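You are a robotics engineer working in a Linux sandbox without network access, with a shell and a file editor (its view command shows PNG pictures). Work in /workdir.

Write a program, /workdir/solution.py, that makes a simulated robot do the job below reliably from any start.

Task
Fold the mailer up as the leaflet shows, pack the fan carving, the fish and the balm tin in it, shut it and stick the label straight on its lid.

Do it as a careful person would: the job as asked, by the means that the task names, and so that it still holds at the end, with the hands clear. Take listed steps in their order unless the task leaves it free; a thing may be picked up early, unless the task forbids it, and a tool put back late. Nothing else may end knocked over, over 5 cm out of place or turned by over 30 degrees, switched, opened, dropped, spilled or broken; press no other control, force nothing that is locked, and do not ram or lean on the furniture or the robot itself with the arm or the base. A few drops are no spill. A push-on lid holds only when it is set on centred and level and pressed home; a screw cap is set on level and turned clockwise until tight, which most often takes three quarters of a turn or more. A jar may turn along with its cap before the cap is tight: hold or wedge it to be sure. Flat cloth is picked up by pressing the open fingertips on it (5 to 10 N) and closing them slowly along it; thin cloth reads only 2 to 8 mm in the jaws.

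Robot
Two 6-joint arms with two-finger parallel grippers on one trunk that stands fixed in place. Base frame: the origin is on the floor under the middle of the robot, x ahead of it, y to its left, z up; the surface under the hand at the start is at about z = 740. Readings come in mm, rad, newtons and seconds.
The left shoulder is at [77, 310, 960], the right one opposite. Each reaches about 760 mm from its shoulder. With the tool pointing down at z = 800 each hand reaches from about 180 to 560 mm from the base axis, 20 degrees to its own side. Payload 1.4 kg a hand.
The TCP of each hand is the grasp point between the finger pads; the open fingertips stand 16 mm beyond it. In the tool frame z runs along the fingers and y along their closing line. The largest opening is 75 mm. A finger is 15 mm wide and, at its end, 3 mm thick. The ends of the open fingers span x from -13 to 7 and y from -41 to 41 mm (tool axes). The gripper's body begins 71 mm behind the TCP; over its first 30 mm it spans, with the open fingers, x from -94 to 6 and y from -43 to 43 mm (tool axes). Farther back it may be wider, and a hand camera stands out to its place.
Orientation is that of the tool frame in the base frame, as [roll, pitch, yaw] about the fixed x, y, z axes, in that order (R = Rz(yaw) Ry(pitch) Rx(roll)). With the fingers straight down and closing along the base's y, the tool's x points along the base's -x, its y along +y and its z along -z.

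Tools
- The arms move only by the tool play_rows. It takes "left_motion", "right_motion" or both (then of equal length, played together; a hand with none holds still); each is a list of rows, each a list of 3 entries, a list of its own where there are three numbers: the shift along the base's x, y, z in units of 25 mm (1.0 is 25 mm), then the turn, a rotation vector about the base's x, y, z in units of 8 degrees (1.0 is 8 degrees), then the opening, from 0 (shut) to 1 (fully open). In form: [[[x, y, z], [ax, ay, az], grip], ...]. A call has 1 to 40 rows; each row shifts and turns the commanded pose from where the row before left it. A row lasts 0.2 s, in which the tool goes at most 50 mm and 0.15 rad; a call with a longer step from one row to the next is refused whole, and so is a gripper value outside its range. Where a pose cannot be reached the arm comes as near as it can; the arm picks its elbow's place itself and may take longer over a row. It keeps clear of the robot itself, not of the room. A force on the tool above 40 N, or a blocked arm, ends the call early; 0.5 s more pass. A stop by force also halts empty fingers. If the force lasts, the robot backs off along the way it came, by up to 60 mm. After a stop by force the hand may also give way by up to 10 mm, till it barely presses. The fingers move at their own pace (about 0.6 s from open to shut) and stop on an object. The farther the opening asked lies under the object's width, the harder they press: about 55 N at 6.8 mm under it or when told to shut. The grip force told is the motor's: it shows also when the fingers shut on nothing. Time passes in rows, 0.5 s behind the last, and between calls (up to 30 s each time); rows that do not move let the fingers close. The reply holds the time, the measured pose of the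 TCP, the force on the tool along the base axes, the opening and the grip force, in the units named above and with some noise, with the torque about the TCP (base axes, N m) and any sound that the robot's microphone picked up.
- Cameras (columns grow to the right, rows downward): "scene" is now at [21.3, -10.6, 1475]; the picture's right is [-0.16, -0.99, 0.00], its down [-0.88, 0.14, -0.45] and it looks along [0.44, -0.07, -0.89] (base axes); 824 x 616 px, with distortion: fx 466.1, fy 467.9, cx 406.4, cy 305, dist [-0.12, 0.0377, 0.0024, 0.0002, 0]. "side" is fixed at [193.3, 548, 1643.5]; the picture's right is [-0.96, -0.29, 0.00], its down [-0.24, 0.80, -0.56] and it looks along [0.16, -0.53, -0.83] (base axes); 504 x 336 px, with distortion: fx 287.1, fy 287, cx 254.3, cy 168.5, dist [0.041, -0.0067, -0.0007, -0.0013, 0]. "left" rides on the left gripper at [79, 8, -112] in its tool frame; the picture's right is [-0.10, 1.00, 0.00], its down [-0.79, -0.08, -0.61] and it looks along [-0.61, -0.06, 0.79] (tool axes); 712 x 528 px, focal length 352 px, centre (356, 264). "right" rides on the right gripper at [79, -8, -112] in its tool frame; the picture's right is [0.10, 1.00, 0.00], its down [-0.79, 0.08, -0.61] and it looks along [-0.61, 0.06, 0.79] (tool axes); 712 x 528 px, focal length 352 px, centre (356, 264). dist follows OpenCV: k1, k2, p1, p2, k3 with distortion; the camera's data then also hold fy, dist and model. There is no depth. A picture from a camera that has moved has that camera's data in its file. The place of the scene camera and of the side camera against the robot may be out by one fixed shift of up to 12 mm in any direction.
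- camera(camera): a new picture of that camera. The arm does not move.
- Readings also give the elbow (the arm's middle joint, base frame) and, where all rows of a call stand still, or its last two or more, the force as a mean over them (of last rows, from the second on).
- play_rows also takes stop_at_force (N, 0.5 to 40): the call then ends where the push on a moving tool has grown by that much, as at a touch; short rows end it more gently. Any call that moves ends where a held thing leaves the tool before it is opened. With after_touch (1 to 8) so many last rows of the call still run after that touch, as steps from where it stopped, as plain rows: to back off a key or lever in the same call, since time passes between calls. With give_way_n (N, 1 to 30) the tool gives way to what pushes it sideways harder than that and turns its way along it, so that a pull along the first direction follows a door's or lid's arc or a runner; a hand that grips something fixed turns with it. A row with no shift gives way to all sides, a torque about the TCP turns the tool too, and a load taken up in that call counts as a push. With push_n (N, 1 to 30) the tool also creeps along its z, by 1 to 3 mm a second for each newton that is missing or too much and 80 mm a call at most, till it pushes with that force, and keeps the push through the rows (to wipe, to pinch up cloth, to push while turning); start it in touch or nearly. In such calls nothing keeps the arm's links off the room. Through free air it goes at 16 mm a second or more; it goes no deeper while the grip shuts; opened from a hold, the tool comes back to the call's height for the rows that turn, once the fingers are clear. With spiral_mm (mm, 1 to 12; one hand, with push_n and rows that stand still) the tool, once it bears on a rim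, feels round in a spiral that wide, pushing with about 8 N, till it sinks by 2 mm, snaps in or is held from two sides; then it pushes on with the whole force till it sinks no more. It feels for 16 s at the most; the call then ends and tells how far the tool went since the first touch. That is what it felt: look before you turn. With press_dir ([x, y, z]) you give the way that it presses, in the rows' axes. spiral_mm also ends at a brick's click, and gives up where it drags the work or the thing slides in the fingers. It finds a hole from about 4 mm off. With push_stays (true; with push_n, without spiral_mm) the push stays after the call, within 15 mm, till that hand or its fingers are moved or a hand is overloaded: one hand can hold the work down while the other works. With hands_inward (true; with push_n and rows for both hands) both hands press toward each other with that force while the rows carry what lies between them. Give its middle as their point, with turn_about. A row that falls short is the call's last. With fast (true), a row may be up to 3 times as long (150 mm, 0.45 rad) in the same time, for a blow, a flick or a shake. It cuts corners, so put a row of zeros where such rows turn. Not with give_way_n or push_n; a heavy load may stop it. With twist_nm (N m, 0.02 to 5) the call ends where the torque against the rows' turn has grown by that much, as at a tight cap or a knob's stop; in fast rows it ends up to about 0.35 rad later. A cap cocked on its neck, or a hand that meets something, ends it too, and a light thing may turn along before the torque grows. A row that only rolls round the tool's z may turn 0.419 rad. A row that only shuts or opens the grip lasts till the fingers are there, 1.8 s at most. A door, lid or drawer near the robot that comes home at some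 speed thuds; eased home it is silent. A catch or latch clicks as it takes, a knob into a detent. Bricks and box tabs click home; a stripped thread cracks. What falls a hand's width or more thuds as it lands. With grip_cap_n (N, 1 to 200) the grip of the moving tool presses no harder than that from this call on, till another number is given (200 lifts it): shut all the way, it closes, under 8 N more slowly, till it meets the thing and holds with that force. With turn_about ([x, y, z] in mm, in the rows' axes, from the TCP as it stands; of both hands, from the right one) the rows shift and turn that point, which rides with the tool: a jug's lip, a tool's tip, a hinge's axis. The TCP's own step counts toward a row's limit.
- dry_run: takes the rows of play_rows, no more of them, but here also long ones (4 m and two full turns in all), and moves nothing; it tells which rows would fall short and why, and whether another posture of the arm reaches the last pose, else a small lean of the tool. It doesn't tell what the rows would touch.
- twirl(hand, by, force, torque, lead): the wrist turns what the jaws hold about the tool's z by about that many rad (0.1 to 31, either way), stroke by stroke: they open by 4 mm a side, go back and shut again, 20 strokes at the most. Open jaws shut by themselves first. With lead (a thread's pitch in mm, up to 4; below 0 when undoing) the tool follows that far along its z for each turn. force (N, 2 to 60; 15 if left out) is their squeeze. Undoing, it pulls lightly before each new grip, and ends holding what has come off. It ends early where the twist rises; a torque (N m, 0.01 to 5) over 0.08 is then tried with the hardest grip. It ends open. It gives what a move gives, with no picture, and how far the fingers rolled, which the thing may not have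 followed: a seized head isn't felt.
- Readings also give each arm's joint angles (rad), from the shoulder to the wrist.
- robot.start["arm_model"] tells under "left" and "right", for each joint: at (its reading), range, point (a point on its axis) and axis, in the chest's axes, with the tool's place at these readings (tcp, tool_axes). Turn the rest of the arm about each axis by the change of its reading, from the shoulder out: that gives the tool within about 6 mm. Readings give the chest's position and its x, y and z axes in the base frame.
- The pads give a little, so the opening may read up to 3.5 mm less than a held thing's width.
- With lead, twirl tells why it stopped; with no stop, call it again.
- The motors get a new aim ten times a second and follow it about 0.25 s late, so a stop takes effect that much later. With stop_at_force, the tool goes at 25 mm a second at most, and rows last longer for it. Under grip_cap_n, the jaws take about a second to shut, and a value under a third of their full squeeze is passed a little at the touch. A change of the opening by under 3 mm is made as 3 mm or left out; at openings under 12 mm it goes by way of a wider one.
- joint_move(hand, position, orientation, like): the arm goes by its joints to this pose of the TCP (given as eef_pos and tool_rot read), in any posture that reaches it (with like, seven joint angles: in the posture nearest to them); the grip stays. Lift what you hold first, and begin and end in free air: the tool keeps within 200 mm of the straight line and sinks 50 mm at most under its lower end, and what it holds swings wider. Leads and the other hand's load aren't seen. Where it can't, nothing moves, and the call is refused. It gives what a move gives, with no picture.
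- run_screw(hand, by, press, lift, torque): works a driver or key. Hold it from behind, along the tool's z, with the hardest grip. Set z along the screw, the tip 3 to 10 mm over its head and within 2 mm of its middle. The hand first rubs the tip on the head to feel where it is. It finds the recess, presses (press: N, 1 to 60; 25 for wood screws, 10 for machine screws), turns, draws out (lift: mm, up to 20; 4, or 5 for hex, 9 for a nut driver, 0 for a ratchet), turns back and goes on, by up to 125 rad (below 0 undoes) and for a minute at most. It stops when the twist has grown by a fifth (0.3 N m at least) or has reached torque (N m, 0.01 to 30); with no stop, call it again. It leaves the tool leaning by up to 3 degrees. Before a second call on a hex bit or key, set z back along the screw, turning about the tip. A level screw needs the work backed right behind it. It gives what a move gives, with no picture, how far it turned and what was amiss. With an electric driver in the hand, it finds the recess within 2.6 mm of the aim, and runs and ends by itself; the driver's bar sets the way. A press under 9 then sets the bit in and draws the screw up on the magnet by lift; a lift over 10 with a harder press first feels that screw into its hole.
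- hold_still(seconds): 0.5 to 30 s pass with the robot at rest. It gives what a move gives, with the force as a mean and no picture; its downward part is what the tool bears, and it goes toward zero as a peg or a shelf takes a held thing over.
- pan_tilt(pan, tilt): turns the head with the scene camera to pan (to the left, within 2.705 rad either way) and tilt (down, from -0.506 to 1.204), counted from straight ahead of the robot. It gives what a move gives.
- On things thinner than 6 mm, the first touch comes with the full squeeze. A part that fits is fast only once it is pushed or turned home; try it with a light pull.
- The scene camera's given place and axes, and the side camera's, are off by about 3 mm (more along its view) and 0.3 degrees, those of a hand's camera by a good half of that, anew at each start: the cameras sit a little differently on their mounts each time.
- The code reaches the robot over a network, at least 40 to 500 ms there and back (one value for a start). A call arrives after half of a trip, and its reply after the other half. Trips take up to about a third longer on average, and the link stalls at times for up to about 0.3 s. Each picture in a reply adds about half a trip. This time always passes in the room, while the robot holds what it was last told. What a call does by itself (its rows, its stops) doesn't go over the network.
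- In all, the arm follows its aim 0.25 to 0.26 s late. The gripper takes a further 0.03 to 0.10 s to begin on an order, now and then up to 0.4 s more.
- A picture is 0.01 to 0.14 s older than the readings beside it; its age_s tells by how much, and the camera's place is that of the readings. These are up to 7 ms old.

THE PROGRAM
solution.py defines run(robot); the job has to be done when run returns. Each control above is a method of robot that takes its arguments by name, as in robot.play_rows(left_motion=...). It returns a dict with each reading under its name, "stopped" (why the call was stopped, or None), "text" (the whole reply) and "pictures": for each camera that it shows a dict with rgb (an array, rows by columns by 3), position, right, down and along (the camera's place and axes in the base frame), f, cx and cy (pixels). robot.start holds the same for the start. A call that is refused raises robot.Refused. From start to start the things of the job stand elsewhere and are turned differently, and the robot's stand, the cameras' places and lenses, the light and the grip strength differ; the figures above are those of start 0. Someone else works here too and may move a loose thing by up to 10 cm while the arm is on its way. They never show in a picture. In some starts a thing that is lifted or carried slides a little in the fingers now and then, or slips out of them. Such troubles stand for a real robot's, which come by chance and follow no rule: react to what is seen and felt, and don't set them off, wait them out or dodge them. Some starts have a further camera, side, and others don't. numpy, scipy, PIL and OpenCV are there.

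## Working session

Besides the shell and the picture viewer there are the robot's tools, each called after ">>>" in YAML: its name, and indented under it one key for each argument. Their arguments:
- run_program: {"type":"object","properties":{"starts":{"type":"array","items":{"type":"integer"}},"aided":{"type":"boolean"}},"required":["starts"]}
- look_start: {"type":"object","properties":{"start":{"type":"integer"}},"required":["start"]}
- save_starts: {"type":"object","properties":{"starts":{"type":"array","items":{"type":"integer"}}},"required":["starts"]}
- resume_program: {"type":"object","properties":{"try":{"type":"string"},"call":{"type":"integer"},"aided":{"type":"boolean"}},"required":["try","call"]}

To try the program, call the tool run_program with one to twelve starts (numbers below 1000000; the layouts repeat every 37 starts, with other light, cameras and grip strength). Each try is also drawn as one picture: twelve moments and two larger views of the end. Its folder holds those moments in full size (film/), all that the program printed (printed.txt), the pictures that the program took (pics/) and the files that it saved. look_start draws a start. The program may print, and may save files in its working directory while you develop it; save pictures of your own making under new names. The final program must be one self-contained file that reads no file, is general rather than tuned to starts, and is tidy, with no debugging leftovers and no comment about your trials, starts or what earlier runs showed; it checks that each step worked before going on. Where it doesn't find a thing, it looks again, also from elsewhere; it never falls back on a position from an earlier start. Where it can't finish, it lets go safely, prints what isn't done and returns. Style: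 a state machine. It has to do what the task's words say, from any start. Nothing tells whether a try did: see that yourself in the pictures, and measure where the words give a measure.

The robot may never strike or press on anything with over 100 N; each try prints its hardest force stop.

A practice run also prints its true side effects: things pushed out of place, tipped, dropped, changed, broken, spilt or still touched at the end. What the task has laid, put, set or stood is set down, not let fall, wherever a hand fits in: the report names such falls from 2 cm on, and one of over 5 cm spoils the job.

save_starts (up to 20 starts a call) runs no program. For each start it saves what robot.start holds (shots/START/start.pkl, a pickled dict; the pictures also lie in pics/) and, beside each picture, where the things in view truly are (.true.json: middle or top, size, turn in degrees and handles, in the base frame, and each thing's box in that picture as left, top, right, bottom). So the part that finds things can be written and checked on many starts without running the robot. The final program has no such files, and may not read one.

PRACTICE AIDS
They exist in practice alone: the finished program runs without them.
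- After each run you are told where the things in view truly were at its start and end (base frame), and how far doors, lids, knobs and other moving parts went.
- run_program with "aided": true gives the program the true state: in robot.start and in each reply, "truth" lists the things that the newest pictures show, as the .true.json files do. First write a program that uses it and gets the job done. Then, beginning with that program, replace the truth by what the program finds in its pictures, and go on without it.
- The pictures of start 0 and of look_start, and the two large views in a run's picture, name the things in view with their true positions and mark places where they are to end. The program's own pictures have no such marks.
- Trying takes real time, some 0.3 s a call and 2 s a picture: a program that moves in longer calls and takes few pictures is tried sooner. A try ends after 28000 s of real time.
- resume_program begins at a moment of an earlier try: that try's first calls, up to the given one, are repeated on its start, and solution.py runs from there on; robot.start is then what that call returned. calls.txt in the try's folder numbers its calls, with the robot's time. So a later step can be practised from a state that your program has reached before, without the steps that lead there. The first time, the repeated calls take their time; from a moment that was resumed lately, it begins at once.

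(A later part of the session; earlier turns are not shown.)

```bash
cd /workdir; cat src/f_moves.py src/g_lid.py src/g_pack.py
```

```text
# ---------------------------------------------------------------- folding moves

HALF_DEPTH = 61.5
WALL = 73.0
EAR_HINGE, EAR = 95.0, 57.5
SIDE_HINGE, SIDE_EDGE, ROLL_HINGE, TAB = 98.2, 250.0, 175.0, 3.0
NO_PUSH = (0, 0, 0)


def press_down(hand, force=22, against=(0, 0), height=CARD):
    """Set the fingertips on what lies under them and leave them pressing."""
    hand.sweep([dict(z=height + 9), dict(z=height - 1, speed=4), dict(push=(0, 0, 3 - force)),
                dict(push=(*against, 3 - force))])


def touch_down(hand, height=0.0):
    """Lower the working point till it stays behind its command; give the height at which it rests."""
    hand.sweep([dict(z=height + 14), dict(z=height + 7, speed=4)])
    lag = hand.miss()[2]
    for depth in np.arange(1, 9, 1.3):
        hand.go(z=height - lag - depth, speed=3)
        if hand.miss()[2] > lag + 1.2:
            return hand.where()[2]
    raise Failed('nothing was felt under the fingers')


def on_arc(key, hinge, angle, radius, height=CARD / 2, force=0.0, lead=0.0, **rest):
    """The stance on a flap that is folded up by an angle, pushing toward its hinge and leading round it."""
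    away, up = np.sign(hinge) * np.array([key == 'u', key == 'w', 0]), np.array([0, 0, 1])
    push = -(force * cos(angle) + lead * sin(angle)) * away + (lead * cos(angle) - force * sin(angle)) * up
    return {key: hinge + np.sign(hinge) * radius * cos(angle), 'z': height + radius * sin(angle), 'push': push, **rest}


def feel_edge(hand, edge):
    """Slide a fingertip along the table till it stops at a flap's edge; give that edge and the table's height."""
    hand.go(w=edge + 7, z=20, push=NO_PUSH)
    table = touch_down(hand)
    hand.go(w=edge, z=hand.stance['z'] - 0.8, push=(0, -14, 0), speed=1)
    while hand.where()[2] < table + 0.8 and hand.stance['z'] < table + 4:
        hand.go(z=hand.stance['z'] + 0.9, settle=1)
    show(hand, 'edge, table %.1f' % table)
    return np.clip(hand.where()[1], edge - 5, edge + 4), table


def lift_by_edge(hand, hinge, edge, angle, force=16):
    """Raise a flat flap by the friction of a fingertip against its edge, and let it spring back."""
    edge, table = feel_edge(hand, edge)
    hand.sweep([dict(w=edge, push=(0, -force, 0)), dict(z=table + 7, speed=1)]
               + [on_arc('w', hinge, a, edge - hinge, table + 1.5, force + 2, speed=3 + a / 6)
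                  for a in np.r_[8, np.linspace(13, angle, 9)]])
    show(hand, 'lifted')
    hand.sweep([on_arc('w', hinge, angle - 6, edge - hinge + 12, table)], speed=8)
    return table


def start_side(hand, box, force):
    """Bend a side's inner wall up so far that a finger gets under it."""
    hand.fly(box, u=-30, w=SIDE_EDGE, z=70, roll=4, gap=70, finger=OUTER)
    hand.go(u=next((u for u in range(-44, 0, 8) if hand.reaches(u=u - 4, z=-12)), 0), z=45)
    lift_by_edge(hand, ROLL_HINGE, SIDE_EDGE + TAB * (hand.stance['u'] < -10), 85, force)


def crease_ear(hand, box, u):
    """Fold an ear over on its flat wall, so far that it springs back to upright."""
    hand.fly(box, u=u, w=160, z=80, roll=4, pitch=-14 * (u < 0), gap=60, finger=OUTER)
    table = lift_by_edge(hand, EAR_HINGE, EAR_HINGE + EAR, 68)
    hand.sweep([dict(w=160, z=50, roll=15, gap=30), dict(w=158, z=table + 4, roll=22),
                dict(w=140, z=table + 6, speed=8), dict(w=128, z=16, speed=8), dict(w=112, z=28, speed=8),
                dict(w=95, z=38, speed=8)])
    show(hand, 'ear90')
    hand.sweep([on_arc('w', EAR_HINGE, a, 41, roll=25, gap=20) for a in (115, 140, 158, 172)], speed=10, settle=8)
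    show(hand, 'ear165')
    hand.sweep([on_arc('w', EAR_HINGE, a, 44) for a in (130, 100, 75)] + [dict(z=90, w=130, roll=10)], speed=16)


def on_back_ear(wall, pitch, up=37, out=30, floor=0):
    """The stance on a back ear, so far up its wall and out from it; wall and floor slope by these angles."""
    height = 2 * HALF_DEPTH * sin(floor) + up * sin(wall) + out * cos(wall)
    return dict(u=HALF_DEPTH * (2 * cos(floor) - 1) + up * cos(wall) - out * sin(wall),
                z=height + CARD / 2 - FINGERTIP_HALF_WIDTH * abs(sin(pitch)), pitch=pitch)


def grip_back_ear(hand, box, wall, pitch):
    hand.fly(box, w=EAR_HINGE + 3, gap=40, **on_back_ear(wall, pitch, up=60, out=90))
    hand.sweep([dict(speed=16, **on_back_ear(wall, pitch)), dict(w=EAR_HINGE)])
    hand.go(gap=0)
    show(hand, 'ear gripped')


def turn_back_wall(hand, start, end):
    """Take the back wall, by its gripped ear, from one pair of wall and floor slopes to another."""
    lean = hand.stance['pitch'] - start[0]
    hand.sweep([on_back_ear(wall, wall + lean, floor=floor) for wall, floor in np.linspace(start, end, 12)], settle=1)
    show(hand, 'wall turned')


def pin_front_ear(hand, heading):
    """Lower the fingers that hold the back ear over the front ear. Tells whether that went in between them."""
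    hand.sweep([dict(heading=heading, w=EAR_HINGE + 30 * sin(heading), **on_back_ear(70, 32))]
               + [on_back_ear(wall, wall - 42) for wall in (80, 90)] + [dict(push=(-3, 0, -10))], speed=12, settle=1)
    height, force = hand.miss()[2], hand.force[2]
    show(hand, 'pin 48')
    for pitch in 52, 55, 57, 59, 61, 63:
        hand.go(settle=1, **on_back_ear(90, pitch))
        show(hand, 'pin %d' % pitch)
        if hand.miss()[2] - height + (hand.force[2] - force) / 4 > 3:
            break
    return pitch > 56


def leave_back_ear(hand, wall):
    hand.go(gap=35, push=NO_PUSH)
    hand.go(**on_back_ear(wall, max(wall - 40, 0), up=70, out=75))


def raise_front_wall(hand, rest):
    """Take the front wall's raised edge on a pad, push the wall upright and pinch it."""
    depth = WALL * sin(rest) - 13

    def by_edge(angle):
        return on_arc('u', -HALF_DEPTH, angle, WALL, CARD / 2 - depth + np.interp(angle, (rest, 60), (0, 4)),
                      3 * cos(angle), (angle - rest) / 15, gap=np.interp(angle, (40, 85), (74, 20)), roll=0)

    hand.sweep([dict(u=-138, gap=74, finger=INNER, speed=25), dict(z=22, speed=14)]
               + [by_edge(a) for a in np.linspace(rest, 90, 9)], speed=8)
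    show(hand, 'front90')
    hand.sweep([dict(u=-HALF_DEPTH + 2, finger=MIDDLE, gap=12), dict(z=40, roll=-1, push=NO_PUSH)], speed=8)
    hand.go(gap=0)
    show(hand, 'front pinched')


def on_inner_wall(outer, bend, radius=45, off=3, **rest):
    """The stance on a side's inner wall when the outer wall slopes and the inner is bent by these angles."""
    slopes = np.array([outer, outer + bend / 2, outer + bend, outer + bend - 90])
    lengths = np.array([WALL, 6.9, radius, off])
    return dict(w=SIDE_HINGE + lengths @ cos(slopes), z=CARD / 2 + lengths @ sin(slopes), **rest)


def lift_side(hand, box):
    """Pinch a side's bent inner wall and draw the outer wall up by it, so that it stays half raised."""
    hand.fly(box, u=-15, w=275, z=110, roll=35, pitch=12, gap=50)
    hand.sweep([dict(w=222, z=34), on_inner_wall(0, 55, 52, 0, gap=14), dict(gap=0)], speed=16)
    show(hand, 'pinched')
    hand.sweep([on_inner_wall(outer, 90 - roll - outer, 52, 0, roll=roll, pitch=12 + outer / 5)
                for outer, roll in np.linspace((10, 29), (78, -12), 8)], speed=16)
    show(hand, 'lifted')
    hand.go(gap=40)
    hand.sweep([dict(w=125, z=165), dict(w=222, z=140, roll=30, gap=0)])
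    show(hand, 'let go')


def roll_side(hand, u=5, pitch=42):
    """Lead a half raised side over the ears and take it between the fingers."""
    hand.sweep([dict(w=225, z=110, u=u, pitch=pitch, finger=INNER, speed=20), dict(w=215, z=72, speed=20),
                on_inner_wall(37, 38, 42), on_inner_wall(55, 50), on_inner_wall(75, 62),
                on_inner_wall(90, 70), on_inner_wall(87, 84, 52, roll=5), dict(gap=74)], speed=12)
    show(hand, 'over')
    arc = [on_inner_wall(89, bend, 52, roll=3) for bend in (100, 112, 125, 140, 155)]
    hand.sweep([dict(stance, gap=outside - stance['w']) for stance, outside in zip(arc, (116, 116, 114, 106, 102))],
               speed=8)
    show(hand, 'straddled')


def lock_side(hand):
    """Squeeze a straddled side shut, then press its tabs home with the palm. Tells whether they clicked."""
    hand.clicks = 0
    hand.sweep([dict(finger=MIDDLE, w=101 - gap / 2, gap=gap, roll=0, z=25) for gap in (28, 22)])
    for _ in range(4):
        hand.go(w=EAR_HINGE, gap=0, settle=3)
        show(hand, 'squeezed')
        if hand.gap < 9.8:
            break
        hand.go(gap=hand.gap + 4)
    hand.sweep([dict(gap=0)], settle=2, grip_cap_n=2)
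    hand.sweep([dict(z=18, push=(0, 0, -force)) for force in (0, 5, 10, 15, 20)], settle=4)
    for force in np.arange(23.5, 48, 3.5):
        show(hand, 'pressed')
        if hand.clicks or hand.force[2] > 35:
            break
        hand.go(push=(0, 0, -force), settle=2)
    hand.go(push=(0, 0, -12))
    hand.sweep([dict(gap=24)], settle=3, grip_cap_n=200)
    show(hand, 'opened')
    hand.go(z=40, push=NO_PUSH)
    return hand.clicks > 0


def drag(hands, box, goal):
    """Slide the flat blank to a goal under the fingertips of both hands."""
    for hand in hands:
        hand.fly(box, u=0, w=135, z=45, gap=30)
        touch_down(hand, CARD)
        hand.go(push=(0, 0, -10))
        spot = hand.mirror * [0, 135, 0]
        way = (goal.world(spot) - box.world(spot)) @ goal.axes * hand.mirror
        hand.stance['push'] = way * 7 / max(np.linalg.norm(way), 8) - [0, 0, 10]
    hands[0].carry(goal, both=True)
    for _ in range(2):
        show(hands[0], 'drag')
        show(hands[1], 'drag')
        for hand in hands:
            hand.stance['push'] = hand.stance['push'] - np.clip(hand.miss() * [0.7, 0.7, 0], -6, 6)
        hands[0].carry(goal, both=True)
    for hand in hands:
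        u, w, _ = hand.where()
        hand.go(u=u, w=w, push=(0, 0, -6))
    for hand in hands:
        hand.sweep([dict(push=NO_PUSH), dict(z=10), dict(z=60)])


# ---------------------------------------------------------------- moves for the lid

LID, TUCK, WING_HINGE = 119.8, 67.6, 87.3
RIM = WALL + CARD / 2


def hold_side(hand, box):
    """Take a locked side between the fingers and hold the box down by it."""
    hand.fly(box, u=-25, w=EAR_HINGE, z=115, pitch=18, gap=34)
    hand.go(z=42, speed=16)
    hand.go(gap=0)
    hand.go(push=(0, 0, -10))
    show(hand, 'holding')


def leave_side(hand):
    hand.go(gap=26, push=NO_PUSH)
    hand.sweep([dict(z=100, u=-35), dict(z=125, u=-50, w=190)])


def fold_wing(hand, box, back):
    """Sweep a wing round with one finger till it lies on the upright lid, and squeeze the two."""
    def on_wing(angle, radius=42):
        u = back - radius * sin(angle) + np.interp(angle, (0, 90), (8, 1.5)) * cos(angle)
        behind = back + np.interp(angle, (0, 90, 140), (14, 12, 2))
        return dict(u=u, w=WING_HINGE + radius * cos(angle) + 1.5 * sin(angle), gap=behind - u)

    hand.fly(box, u=0, w=210, z=150, heading=90, pitch=72, finger=INNER, gap=6)
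    hand.sweep([dict(u=back + 25, w=175, z=131), dict(w=WING_HINGE + 42)])
    for angles in (0, 25, 50), (70, 90), (110, 130), (150, 165):
        hand.sweep([on_wing(angle) for angle in angles], speed=10)
        show(hand, 'wing %d' % angles[-1])
    hand.go(u=back - 1, finger=MIDDLE, gap=0, settle=3)
    show(hand, 'wing squeezed')


def leave_wing(hand):
    hand.sweep([dict(u=hand.stance['u'] - 18, gap=50), dict(w=85, u=hand.stance['u'] - 28, gap=74), dict(w=130), dict(w=190, z=170)], speed=14)
    show(hand, 'wing left')


def on_lid(lid, radius):
    """The place (u, z) on the lid's outer face, so far from its hinge, when it is shut by an angle."""
    return np.array([HALF_DEPTH, RIM]) + radius * np.array([-sin(lid), cos(lid)]) + CARD / 2 * np.array([cos(lid), sin(lid)])


def on_tuck(lid, tuck, radius):
    """The place (u, z) on the tuck flap's outer face, so far from its hinge."""
    return on_lid(lid, LID) - on_lid(lid, 0) + on_lid(lid + tuck, radius)


def at(place, **rest):
    return dict(u=place[0], z=place[1], **rest)


def astride(lid, tuck, down_lid=45, down_tuck=45, **rest):
    """The stance with the inner fingertip on the tuck flap and the outer one on the lid."""
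    front = on_tuck(lid, tuck, down_tuck)
    du, dz = on_lid(lid, LID - down_lid) - front
    return at(front, finger=INNER, gap=np.hypot(du, dz), roll=-np.degrees(np.arctan2(dz, du)), **rest)


def start_tuck(hand, box):
    """Pinch the upright tuck flap, bend it forward, and press it on down with the upper finger."""
    hand.fly(box, u=40, w=170, z=280, heading=90, pitch=50, gap=50)
    hand.sweep([dict(u=HALF_DEPTH + 2, w=110, z=280), dict(w=15, z=RIM + LID + 38, pitch=42)], speed=20)
    hand.go(gap=0)
    show(hand, 'tuck pinched')
    hand.sweep([at(on_tuck(0, angle, 40), roll=-angle, push=(0, 0, -10)) for angle in range(0, 71, 10)])
    show(hand, 'tuck bent')
    hand.sweep([dict(finger=OUTER, gap=40, push=(0, 0, -6))] + [at(on_tuck(0, angle, 40), roll=-60) for angle in (85, 100, 116)], speed=6, settle=10)
    show(hand, 'tuck pressed')
    hand.sweep([at(on_tuck(0, 85, 40)), at(on_tuck(0, 55, 42)), at(on_tuck(0, 55, 90), w=40)], speed=12)
    show(hand, 'tuck left')


def fold_tuck(hand):
    hand.sweep([at(on_tuck(0, 30, 80), finger=INNER, gap=12, w=20, roll=-40), at(on_tuck(0, 35, 56), w=5, roll=0, gap=40)], speed=16)
    for angles in (55, 70), (90, 100), (110,):
        arc = [on_tuck(0, angle, 50) for angle in angles]
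        hand.sweep([at(place, gap=HALF_DEPTH + 5 - place[0], push=(0, 0, -5)) for place in arc], speed=8)
        show(hand, 'tuck %d' % angles[-1])


def shut_lid(hand):
    for lids in (0, 15), (30, 42), (52, 58):
        hand.sweep([astride(lid, 114, np.interp(lid, (0, 35, 66), (20, 40, 40)), 48, push=(0, 0, np.interp(lid, (15, 42), (-8, -4))))
                    for lid in lids], speed=8)
        show(hand, 'lid %d' % lids[-1])
    for lid, gap, roll in (62, 54, -15), (70, 66, 0), (80, 70, 5), (90, 70, 5):
        hand.sweep([at(on_lid(lid, LID - 40), finger=OUTER, gap=gap, roll=roll)], speed=8)
        show(hand, 'lid %d' % lid)
    for force in 10, 15, 20:
        hand.go(push=(0, 0, -force), settle=2)
        show(hand, 'pressed')


def hold_lid(hand, box):
    """Pinch the upright lid across the hinge of a flat wing, and hold the box down by it."""
    hand.fly(box, u=20, w=210, z=165, heading=90, pitch=70, gap=50)
    hand.sweep([dict(u=HALF_DEPTH + 2, w=175), dict(w=70, z=150)], speed=20)
    hand.go(gap=0)
    hand.go(push=(0, 0, -8))
    show(hand, 'lid held')


def overfold_tuck(hand):
    hand.sweep([at(place, gap=HALF_DEPTH + 5 - place[0]) for place in (on_tuck(0, 120, 50), on_tuck(0, 130, 50))], speed=8, settle=5)
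    show(hand, 'tuck 130')
    hand.sweep([at(place, gap=HALF_DEPTH + 9 - place[0], push=NO_PUSH) for place in (on_tuck(0, angle, 52) for angle in (110, 90, 65))]
               + [dict(z=260, w=60, gap=30), dict(w=190, z=240, pitch=60)], speed=14)
    show(hand, 'tuck left')


# ---------------------------------------------------------------- moves for the goods

TRAY = 9.0
GOODS = {'fan carving': dict(width=54, place=dict(u=4, w=-41, pitch=31, roll=7)),
         'fish': dict(width=35, place=dict(u=4, w=11, pitch=31)),
         'balm tin': dict(width=49, place=dict(u=1, w=55, heading=90, pitch=8, roll=-6))}


def pick(hand, spot, width, ground, **lean):
    """Take a thing that lies at a frame across its width, and lift it a little."""
    hand.refer(spot)
    hand.sweep([dict(u=0, w=0, z=ground + 30, **lean), dict(z=ground + 2.5, speed=8)], settle=1)
    show(hand, 'round it')
    hand.sweep([dict(gap=0)], settle=4, grip_cap_n=25)
    show(hand, 'gripped')
    hand.go(z=ground + 32, speed=10)
    show(hand, 'lifted')


def lay(hand, box, place):
    """Carry the held thing over the wall, set it on the floor of the box and let go."""
    hand.refer(box)
    hand.sweep([{'heading': 0, **place, 'u': -5, 'w': 230}, dict(w=170, z=RIM + 15), dict(w=place['w'])])
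    show(hand, 'above')
    hand.go(**place)
    hand.sweep([dict(z=CARD + 12), dict(z=CARD + 2, speed=4), dict(push=(0, 0, -2))], speed=16)
    show(hand, 'down')
    hand.sweep([dict(gap=hand.gap + 9, push=NO_PUSH)], settle=2, grip_cap_n=200)
    show(hand, 'open')
    hand.sweep([dict(z=30, speed=8), dict(z=RIM + 25)])
    show(hand, 'out')


# ---------------------------------------------------------------- moves for the label

FEEDER = 75.0
LID_TOP = RIM + CARD / 2
LABEL_PLACE = 0, -20


def take_label(hand, label):
    """Pinch the label's free end and peel it off its feeder."""
    hand.refer(label)
    hand.sweep([dict(u=-54, w=0, z=80, heading=90, roll=-62, gap=16, speed=14), dict(u=-34, z=76)], speed=6)
    show(hand, 'round label')
    hand.sweep([dict(u=-33, z=79, gap=8), dict(u=-32, z=82, gap=0)], settle=2)
    show(hand, 'pinched')
    hand.sweep([dict(u=-32, z=90), dict(u=-28, z=110), dict(u=-24, z=135), dict(z=170, speed=12)], speed=5)
    show(hand, 'peeled')


def lay_label(hand, spot):
    """Bring the label's far end down on the lid, then its held end."""
    hand.refer(spot)
    hand.sweep([dict(u=-15, w=0, z=127, heading=90, speed=12), dict(u=-24, z=110), dict(u=-29, z=95), dict(u=-31, z=84)], speed=6)
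    show(hand, 'laid')


def free_label(hand):
    """Open the fingers and draw the lower one out from under the label."""
    hand.go(finger=INNER, gap=14, settle=3)
    hand.sweep([dict(u=-46, z=84, roll=-55), dict(u=-64, z=86), dict(u=-70, z=130, speed=16)], speed=3)
    show(hand, 'freed')
```

```bash
cd /workdir; cat dev/debug.py dev/p1.py dev/off.py
```

```text
# ======== development harness
import pickle, os, time, traceback, glob
np.set_printoptions(precision=1, suppress=True, linewidth=220)
_out=open('out.txt','w')
def note(*a): print(*[round(x,1) if isinstance(x,(float,np.floating)) else x for x in a],file=_out,flush=True)
SHORT={'front wall':'F','back wall':'B','lid':'L','outer wall':'o','wall top':'t','inner wall':'i','front ear':'fe','back ear':'be','lid wing':'w','tuck flap':'T'}
def short(n):
    n=n[7:]
    for s in('left ','right '):
        if n.startswith(s): return s[0].upper()+SHORT.get(n[len(s):],n[len(s):])
    return SHORT.get(n,n)
class Spy:
    def __init__(s,r,n=0): s._r=r; s.n=n; s.start=r.start; s.Refused=r.Refused; s.T={}; s.now={}; s.clock=0; s.see(r.start); s.log=[]
    def see(s,rep):
        s.now={**({} if 'left_eef_pos' in rep else s.now),**{t['name']:t for t in rep.get('truth') or []}}; s.T.update(s.now); s.clock=rep.get('clock',s.clock)
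    def __getattr__(s,k):
        f=getattr(s._r,k)
        def g(**kw):
            s.n+=1; rep=f(**kw); s.see(rep)
            if rep.get('stopped'): note('  STOP',s.n,rep['stopped'])
            snd={x:rep[x] for x in rep if 'sound' in x or 'heard' in x}
            if snd: note('  SOUND',s.n,snd)
            elif any(w in rep['text'] for w in ('click','thud','crack')): note('  TEXT',s.n,[l for l in rep['text'].split('\n') if any(w in l for w in ('click','thud','crack'))])
            if k=='camera':
                c=kw['camera'];p=rep['pictures'][c];cv2.imwrite(f'c{s.n:03d}_{c}.png',p['rgb'][:,:,::-1]);rep=dict(rep,cam=dict({x:v for x,v in p.items() if x!='rgb'},name=c))
            if k!='dry_run': s.log.append((s.n,k,{x:v for x,v in rep.items() if x!='pictures'}))
            return rep
        return g
HIDE=[]
def angles(T): return ' '.join(f"{short(n)}={t['now']:.0f}" for n,t in sorted(T.items()) if 'now' in t and abs(t['now'])>0.5 and short(n) not in HIDE)
def hide_sides(): HIDE.extend(a+b for a in 'LR' for b in ('o','t','i','fe','be'))
def show(hand,tag=''):
    m=SPY.T.get('mailer',{})
    note(SPY.n,tag,hand.name[0],'t%.0f'%SPY.clock,'at',hand.where(),'miss',hand.miss(),'F',hand.force,'p%.0f'%np.degrees(np.arctan2(*(hand.chain.true_tcp(hand.joints)[1][[0,2],2]*[1,-1]))),'gap',hand.gap,'|',m.get('centre'),m.get('yaw'),m.get('tilt'),angles(SPY.now))
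def snap(c='scene'):
    SPY.camera(camera=c); note(SPY.n,'pic',c,angles(SPY.now))
PIV={'mailer':(0,0),'mailer right outer wall':(0,-98.3),'mailer left outer wall':(0,98.3),'mailer back wall':(61.5,0),'mailer front wall':(-61.5,0)}
def raw_true():
    T=SPY.now if any(n in SPY.now for n in PIV) else {'mailer':SPY.T['mailer']}
    A=np.array([complex(*v) for n,v in PIV.items() if n in T]);B=np.array([complex(*T[n].get('pivot',T[n]['centre'])[:2]) for n in PIV if n in T])
    r=((B-B.mean())*np.conj(A-A.mean())).sum()+sum(3000*(np.exp(1j*np.radians(T[n]['yaw']+90)) if n=='mailer' else complex(*T[n]['axis'][:2])/(-1j*complex(*v)/abs(complex(*v)))) for n,v in PIV.items() if n in T);r/=abs(r);c=B.mean()-r*A.mean()
    return Frame(c.real,c.imag,np.degrees(np.angle(r)))
def true_box(job):
    t=raw_true();a,b=[Frame(*f) for f in job.dbg]
    return Frame(*b.world(a.local(t.origin))[:2],t.yaw-a.yaw+b.yaw)
def save(job,tag):
    for o in (job,*job.hands): o.robot=None
    d=dict(job.__dict__);H=[{k:v for k,v in dict(h.__dict__,chain=h.chain.__dict__).items() if k!='other'} for h in job.hands]
    for k in('left','right','hands'):d.pop(k)
    enc=lambda d:{k:(('Frame',v.x,v.y,v.yaw) if isinstance(v,Frame) else v) for k,v in d.items()}
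    pickle.dump((enc(d),[enc(h) for h in H]),open(f'state_{SPY.n}.pkl','wb'));note('== saved',SPY.n,tag,'t%.0f'%SPY.clock)
    for o in (job,*job.hands): o.robot=SPY
def load(job,blob):
    d,H=pickle.loads(blob)
    dec=lambda d:{k:(Frame(*v[1:]) if isinstance(v,tuple) and v and isinstance(v[0],str) and v[0]=='Frame' else v) for k,v in d.items()}
    job.__dict__.update(dec(d))
    for h,x in zip(job.hands,H): h.chain.__dict__.update(x.pop('chain'));h.__dict__.update(dec(x))
    for o in (job,*job.hands): o.robot=SPY
from scipy.spatial import cKDTree
def _hexa(a,b,n):
    (x0,x1,y0,y1,z0),(X0,X1,Y0,Y1,z1)=a,b
    g=np.stack(np.meshgrid(*[np.linspace(0,1,k) for k in n],indexing='ij'),-1).reshape(-1,3);g=g[((g==0)|(g==1)).any(1)];i,j,k=g.T
    return np.c_[(x0+(x1-x0)*i)*(1-k)+(X0+(X1-X0)*i)*k,(y0+(y1-y0)*j)*(1-k)+(Y0+(Y1-Y0)*j)*k,z0+(z1-z0)*k]
_FING=_hexa((-9.5,5.5,0,3,16),(-90,5.5,0,22,-58),(12,2,16));_FING=np.r_[_FING,_hexa((-90,5.5,0,22,-58),(-90,5.5,0,22,-71),(10,3,2))]
_BODY=np.r_[_hexa((-94,6,-43,43,-71),(-94,6,-43,43,-88),(10,9,2)),[(-44+33*cos(a),33*sin(a),z) for a in range(0,360,30) for z in range(-90,-170,-15)]]
_BALL=unit(np.random.default_rng(0).normal(size=(60,3)))
def cloud(h,joints,gap):
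    tcp,ax=h.chain.true_tcp(joints);f=_FING+[0,gap/2,0]
    cam=np.r_[_BALL[:30]*16+[79,8*h.side,-112],np.linspace([0,0,-112],[79,8*h.side,-112],8)]
    P,S=h.chain.links(joints+h.chain.offsets)[:2];P=P+h.chain.shift
    parts=dict(finger=np.r_[f,f*[1,-1,1]]@ax.T+tcp,body=_BODY@ax.T+tcp,cam=cam@ax.T+tcp,block=np.r_[_BALL*36+P[4]+S[4]*58,_BALL*30+P[4]*.6+P[3]*.4+S[4]*40],wrist=np.r_[_BALL*40+P[4],_BALL*42+P[3],_BALL*35+P[3]*.75+P[2]*.25])
    return np.concatenate(list(parts.values())),np.repeat(list(parts),[len(v) for v in parts.values()])
WORLD={}
def box_dist(P,fr,lo,hi):
    q=fr.local(P);d=np.maximum(lo-q,q-hi);return np.where(d.max(1)>0,np.linalg.norm(np.maximum(d,0),axis=1),d.max(1))
LONG={'front wall':'front','back wall':'back','outer wall':'outer','wall top':'top','inner wall':'inner','lid wing':'wing','tuck flap':'tuck','lid flap':'tuck'}
def true_angles(T=None):
    A={}
    for n,t in (T or SPY.T).items():
        if 'now' in t:
            n=n[7:]
            for a,b in LONG.items(): n=n.replace(a,b)
            A[n]=t['now']
    return A
def _fill(o):
    o=np.array(o,np.float32);g=np.stack(np.meshgrid(*[np.linspace(a,b,int((b-a)/5)+2) for a,b in zip(o.min(0),o.max(0))]),-1).reshape(-1,2)
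    g=np.r_[g[[cv2.pointPolygonTest(o,tuple(map(float,p)),True)>-0.1 for p in g]],o];return np.c_[g,g[:,0]*0]
_PAN={n:_fill(p[3]) for n,p in PANELS.items() if n!='floor'}
def card_cloud():
    ps=fold(true_box(JOB),true_angles());return np.concatenate([p@ps[n][0].T+ps[n][1] for n,p in _PAN.items()]),np.repeat(list(_PAN),[len(p) for p in _PAN.values()])
_play=Hand.play
def play(h,steps,other=(),**o):
    Q,qn=cloud(h.other,h.other.joints,h.other.gap);tree=cKDTree(Q);best={}
    if WORLD and 'mailer' in SPY.now: C,cn=card_cloud();ct=cKDTree(C)
    else: ct=None
    for k,(j,g,_) in enumerate(steps):
        P,pn=cloud(h,j,g);d,i=tree.query(P,distance_upper_bound=40);m=d.argmin()
        c={'hand':(d[m],k,pn[m],qn[min(i[m],len(qn)-1)])}
        for n,b in WORLD.items(): d=box_dist(P,*b);c[n]=(d.min(),k,pn[d.argmin()])
        d=np.where(pn!='finger',P[:,2]-TABLE,99);c['table']=(d.min(),k,pn[d.argmin()])
        if ct: far=np.linalg.norm(P-P[np.r_[0,len(_FING)]].mean(0),axis=1)>np.hypot(62,g/2);d,i=ct.query(P[far],distance_upper_bound=20);m=d.argmin();c['card']=(d[m]+7,k,pn[far][m],cn[min(i[m],len(cn)-1)])
        for n,v in c.items(): best[n]=min(best.get(n,v),v)
    for n,v in best.items():
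        if v[0]<(7.9 if n=="card" else 12) and not(other and n=='hand'): note('  NEAR',SPY.n+2,h.name,n,'%.0f'%v[0],'step %d/%d'%(v[1],len(steps)),*v[2:])
    _play(h,steps,other,**o)
Hand.play=play
def set_world(job):
    a,b=[Frame(*f) for f in job.dbg];T=job.__dict__.setdefault('things',THINGS)
    fr=lambda n:Frame(*b.world(a.local(T[n]['centre']))[:2],T[n]['yaw']+90)
    if 'label' in T: WORLD['feeder']=fr('label'),np.array([-20,-59,0]),np.array([100,59,75]);WORLD['label']=fr('label'),np.array([-45,-30,72]),np.array([45,30,76])
    if 'fish' in T: WORLD['tray']=fr('fish'),np.array([-125,-65,0]),np.array([125,65,9])
def run(robot):
    global SPY,JOB
    global START,THINGS
    START,RESUME_N,RESUME,THINGS=None,0,None,{}
    if RESUMES:
        st=robot.start if 'left_eef_pos' in robot.start else robot.hold_still(seconds=0.5)
        START,RESUME_N,RESUME,THINGS=min(RESUMES,key=lambda r:sum(np.linalg.norm(h['tcp']-st[h['name']+'_eef_pos']) for h in pickle.loads(r[2])[1]))
        RESUME_N+=st is not robot.start
    SPY=Spy(robot,RESUME_N)
    if RESUMES: SPY.start=st;SPY.see(st)
    if 'left_eef_pos' not in SPY.start: SPY.start=SPY.hold_still(seconds=0.5)
    JOB=job=Job(SPY)
    if RESUME: load(job,RESUME);set_world(job)
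    else: job.things=dict(SPY.T)
    try: experiment(job)
    except Exception: note('\n'.join(l[:150] for l in traceback.format_exc().split('\n') if '^^' not in l)[-700:]);snap()
    pickle.dump(SPY.log,open('log.pkl','wb'))
def err(job,b):
    t=true_box(job);note('   box err',b.local(t.origin)[:2],t.yaw-b.yaw)
def level(hand):
    hand.sweep([dict(z=12),dict(z=2,speed=3),dict(push=(0,0,-4))]);show(hand,'touch')
    hand.chain.tip[2]+=hand.where()[2]-CARD+0.7
def ang(n): return next((t['now'] for k,t in SPY.now.items() if 'now' in t and short(k)==n),np.nan)
def allang(): note([(short(n),t['now']) for n,t in SPY.now.items() if 'now' in t])
def pipeline(job,steps):
    names=[f.__name__ for f in steps];done=getattr(job,'done',None)
    for f in steps[names.index(done)+1 if done else 0:]:
        f(job,*job.hands);job.done=f.__name__;save(job,job.done)
def true_thing(job,n):
    a,b=[Frame(*f) for f in job.dbg];t=SPY.T[n];return Frame(*b.world(a.local(t['centre']))[:2],t['yaw']+90)
def thing(n): t=SPY.now.get(n,{});note('   ',n,{k:v for k,v in t.items() if k not in('name','size','box')})

def loc(job,tag='',cams=('left','right')):
    n=SPY.n+1
    for c in ('scene',*[c for c in cams if not getattr(job,c).parked]): SPY.camera(camera=c)
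    b=true_box(job);old=job.box;job.box=b
    note(n,'LOC',tag,'%.0f %.0f %.0f'%(b.x,b.y,b.yaw),'moved',old.local(b.origin)[:2],angles(SPY.now))
    SPY.log.append((n,'loc',dict(tag=tag,box=(b.x,b.y,b.yaw),old=(old.x,old.y,old.yaw),now=true_angles(SPY.now),all=true_angles(),truth=dict(SPY.T),fresh=list(SPY.now),dbg=job.dbg,scene_pose=job.scene_pose,
        hands=[dict(joints=h.joints,gap=h.gap,tcp=h.tcp,axes=h.axes,chain=pickle.loads(pickle.dumps(h.chain.__dict__))) for h in job.hands])))
    return b
def surveyed(job,L,R):
    job.find_blank();t=raw_true();job.dbg=[(f.x,f.y,f.yaw) for f in (t,job.box)];set_world(job)
    for H in job.hands: job.survey(H)
def dragged(job,L,R):
    goal=Frame(np.clip(job.box.x,303,345),job.box.y+5,0)
    for k in range(4):
        b=loc(job,'drag',())
        if abs(b.yaw)<5 and np.linalg.norm(b.origin-goal.origin)<15: break
        drag(job.hands,b,goal);err(job,goal);note(L.chain.tip,R.chain.tip)
def need(low,*names):
    a=true_angles();v=sum(a.get(n,0) for n in names)
    if v<low and all(n in true_angles(SPY.now) for n in names): raise Failed(f'{names} only {v}')
def ear(job,W,u,n):
    for k in range(3):
        crease_ear(W,job.box,u);loc(job,'started'+n,(W.name,))
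        if true_angles()[W.name+n]>75: return
    raise Failed(n)
def ears(job,L,R):
    for H,W in ((L,R),(R,L)):
        b=job.box;W.fly(b,u=0,w=200,z=110)
        H.fly(b,u=-15,w=48,z=90,heading=85,pitch=30,gap=74);press_down(H,20,(0,-4))
        b=loc(job,'held',())
        for f in 15,18,12,15:
            start_side(W,b,f);W.go(z=105,w=205,u=-20)
            b=loc(job,'started %d'%f,(W.name,))
            try: need(22,W.name+' inner',W.name+' top');break
            except Failed: pass
        else: raise Failed('side')
        ear(job,W,-84,' front ear')
        W.go(w=170,z=105,u=0,pitch=0);H.sweep([dict(push=NO_PUSH),dict(z=20),dict(u=45)]);press_down(H,20,(0,-4))
        b=loc(job,'moved',())
        ear(job,W,88,' back ear')
        H.sweep([dict(push=NO_PUSH),dict(z=90),dict(w=120)])
    R.go(w=180,z=130,heading=20,pitch=0)
def relay(job,L,R):
    b=loc(job,'ears',())
    grip_back_ear(L,b,0,6)
    turn_back_wall(L,(0,0),(20,2))
    L.carry(Frame(max(b.x,345),b.y+5,0))
    turn_back_wall(L,(20,2),(42,1))
    grip_back_ear(R,loc(job,'relay',()),41,3);leave_back_ear(L,40);L.go(w=170,u=0,z=150,pitch=10)
    R.carry(Frame(374,b.y+10,0))
def pinched(job,L,R):
    L.fly(loc(job,'carried',()),u=-102,w=60,z=100,heading=90,pitch=16,gap=30);press_down(L,12)
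    turn_back_wall(R,(41,1),(88,68));turn_back_wall(R,(88,68),(58,30))
    L.sweep([dict(push=NO_PUSH),dict(z=55)])
    turn_back_wall(R,(58,30),(45,0))
    R.go(push=(-2,0,-8))
    L.frame=loc(job,'tilted',('left',))
    raise_front_wall(L,28)
def pinned(job,L,R):
    R.frame=loc(job,'front up',());R.go(push=NO_PUSH)
    turn_back_wall(R,(45,0),(70,0))
    for h in -1,-3.5,1.5,-1:
        if pin_front_ear(R,h):
            L.go(gap=24,settle=2);loc(job,'pin test',('left',))
            if true_angles()['front']>85: break
            L.go(gap=0)
        R.sweep([dict(push=NO_PUSH,**on_back_ear(88,46)),on_back_ear(70,32)],speed=12)
    else: raise Failed('pin')
    L.go(gap=40);L.sweep([dict(z=110),dict(w=150,z=130,gap=0)]);show(R)
def lifted(job,L,R): lift_side(L,loc(job,'pinned',()))
def locked(job,L,R):
    L.frame=loc(job,'lifted',());need(20,'left outer');roll_side(L);assert lock_side(L)
    L.go(z=110,pitch=30)
def swapped(job,L,R):
    b=loc(job,'locked',());hold_side(L,b)
    R.go(gap=16,push=NO_PUSH);R.sweep([dict(z=85,u=20,pitch=42),dict(w=200,z=150,pitch=12,u=-15)])
    L.go(push=NO_PUSH);L.carry(Frame(350,b.y+70,0));L.go(push=(0,0,-10))
def lifted2(job,L,R): lift_side(R,loc(job,'swapped',()))
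def locked2(job,L,R):
    R.frame=loc(job,'lifted2',());need(22,'right outer');roll_side(R);assert lock_side(R)
    R.go(z=110,pitch=30);R.go(u=-50,w=190,z=125,pitch=18)
    b=loc(job,'locked2',())
    L.go(push=NO_PUSH);L.carry(Frame(350,max(b.y-70,-110),0));leave_side(L);R.park()
def packed(job,L,R):
    L.park()
    for n,g in GOODS.items():
        b=loc(job,'pack',())
        p=g['place'];s=true_thing(job,n)
        L.fly(s,u=0,w=25,z=80,heading=90,pitch=p['pitch'],roll=p.get('roll',0),gap=min(g['width']+24,74));loc(job,'over '+n);thing(n)
        pick(L,true_thing(job,n),g['width'],TRAY);thing(n)
        lay(L,b,p);thing(n)
        L.sweep([dict(u=-8),dict(w=250)])
def placed(job,L,R):
    b=loc(job,'packed',());hold_side(L,b);L.go(push=NO_PUSH);L.carry(Frame(352,np.clip(b.y+40,-45,20),0));leave_side(L)
def tucked(job,L,R):
    hold_lid(L,loc(job,'placed',()));start_tuck(R,loc(job,'lid held',()))
    R.frame=loc(job,'tuck started',());fold_tuck(R);overfold_tuck(R)
def wings(job,L,R):
    fold_wing(R,loc(job,'tucked',()),62);R.go(push=(0,0,-8))
    L.go(gap=30,push=NO_PUSH);L.go(w=190,z=165)
    fold_wing(L,loc(job,'wing',()),62)
    leave_wing(L);R.go(push=NO_PUSH);leave_wing(R)
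def shut(job,L,R):
    R.frame=loc(job,'wings',());R.go(z=265,pitch=42,gap=12,w=160);fold_tuck(R)
    shut_lid(R);R.go(push=NO_PUSH);R.go(z=130,speed=8);show(R);R.go(w=150);L.go(pitch=30,u=0);R.park()
def peeled(job,L,R):
    loc(job,'shut',())
    R.fly(true_thing(job,'label'),u=-70,w=0,z=120,heading=90,roll=-55,gap=16);loc(job,'label',('right',));thing('label')
    take_label(R,true_thing(job,'label'));thing('label')
def stuck(job,L,R):
    s=job.box.moved(*LABEL_PLACE,0)
    R.fly(s,u=-15,w=0,z=165,heading=90,roll=-60);s=loc(job,'label held',('right',)).moved(*LABEL_PLACE,0);thing('label')
    lay_label(R,s);thing('label')
    L.fly(s,u=20,w=80,z=150,heading=90,pitch=30,gap=8);L.go(w=0,z=100);press_down(L,14,height=LID_TOP)
    free_label(R);thing('label');R.go(w=120,z=160,u=-30);R.park()
    L.sweep([dict(push=NO_PUSH),dict(z=100)]);thing('label')
    for u,w,g in ((0,0,66),(0,-18,70),(0,18,70),(0,0,24)):
        L.go(u=u,w=w,gap=g);press_down(L,12,height=LID_TOP);L.sweep([dict(push=NO_PUSH),dict(z=92)])
    L.go(z=150,w=100);L.park();loc(job,'end');thing('label');note('END',job.box.local(true_thing(job,'label').origin),true_thing(job,'label').yaw-job.box.yaw)
def experiment(job): pipeline(job,[surveyed,dragged,ears,relay,pinched,pinned,lifted,locked,swapped,lifted2,locked2,packed,placed,tucked,wings,shut,peeled,stuck])
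import glob
exec(''.join(open(f).read() for f in sorted(glob.glob('/workdir/src/*.py'))))
np.set_printoptions(precision=0,suppress=True,linewidth=200)
import pickle
st=pickle.load(open('/workdir/shots/0/start.pkl','rb'))
L,R=[Hand(None,n,st) for n in ('left','right')]
def tr(h,fr,**s):
    s={**Hand.PLAIN,**s};j=h.joints_at(fr,s)
    axes=(fr.axes@turn([0,0,-h.side*s['heading']])@turn([-h.side*s['roll'],0,0])@turn([0,-s['pitch'],0])@DOWN)
    return round(float(np.linalg.norm(turn_of(h.chain.true_tcp(j)[1]@axes.T)))),j
```

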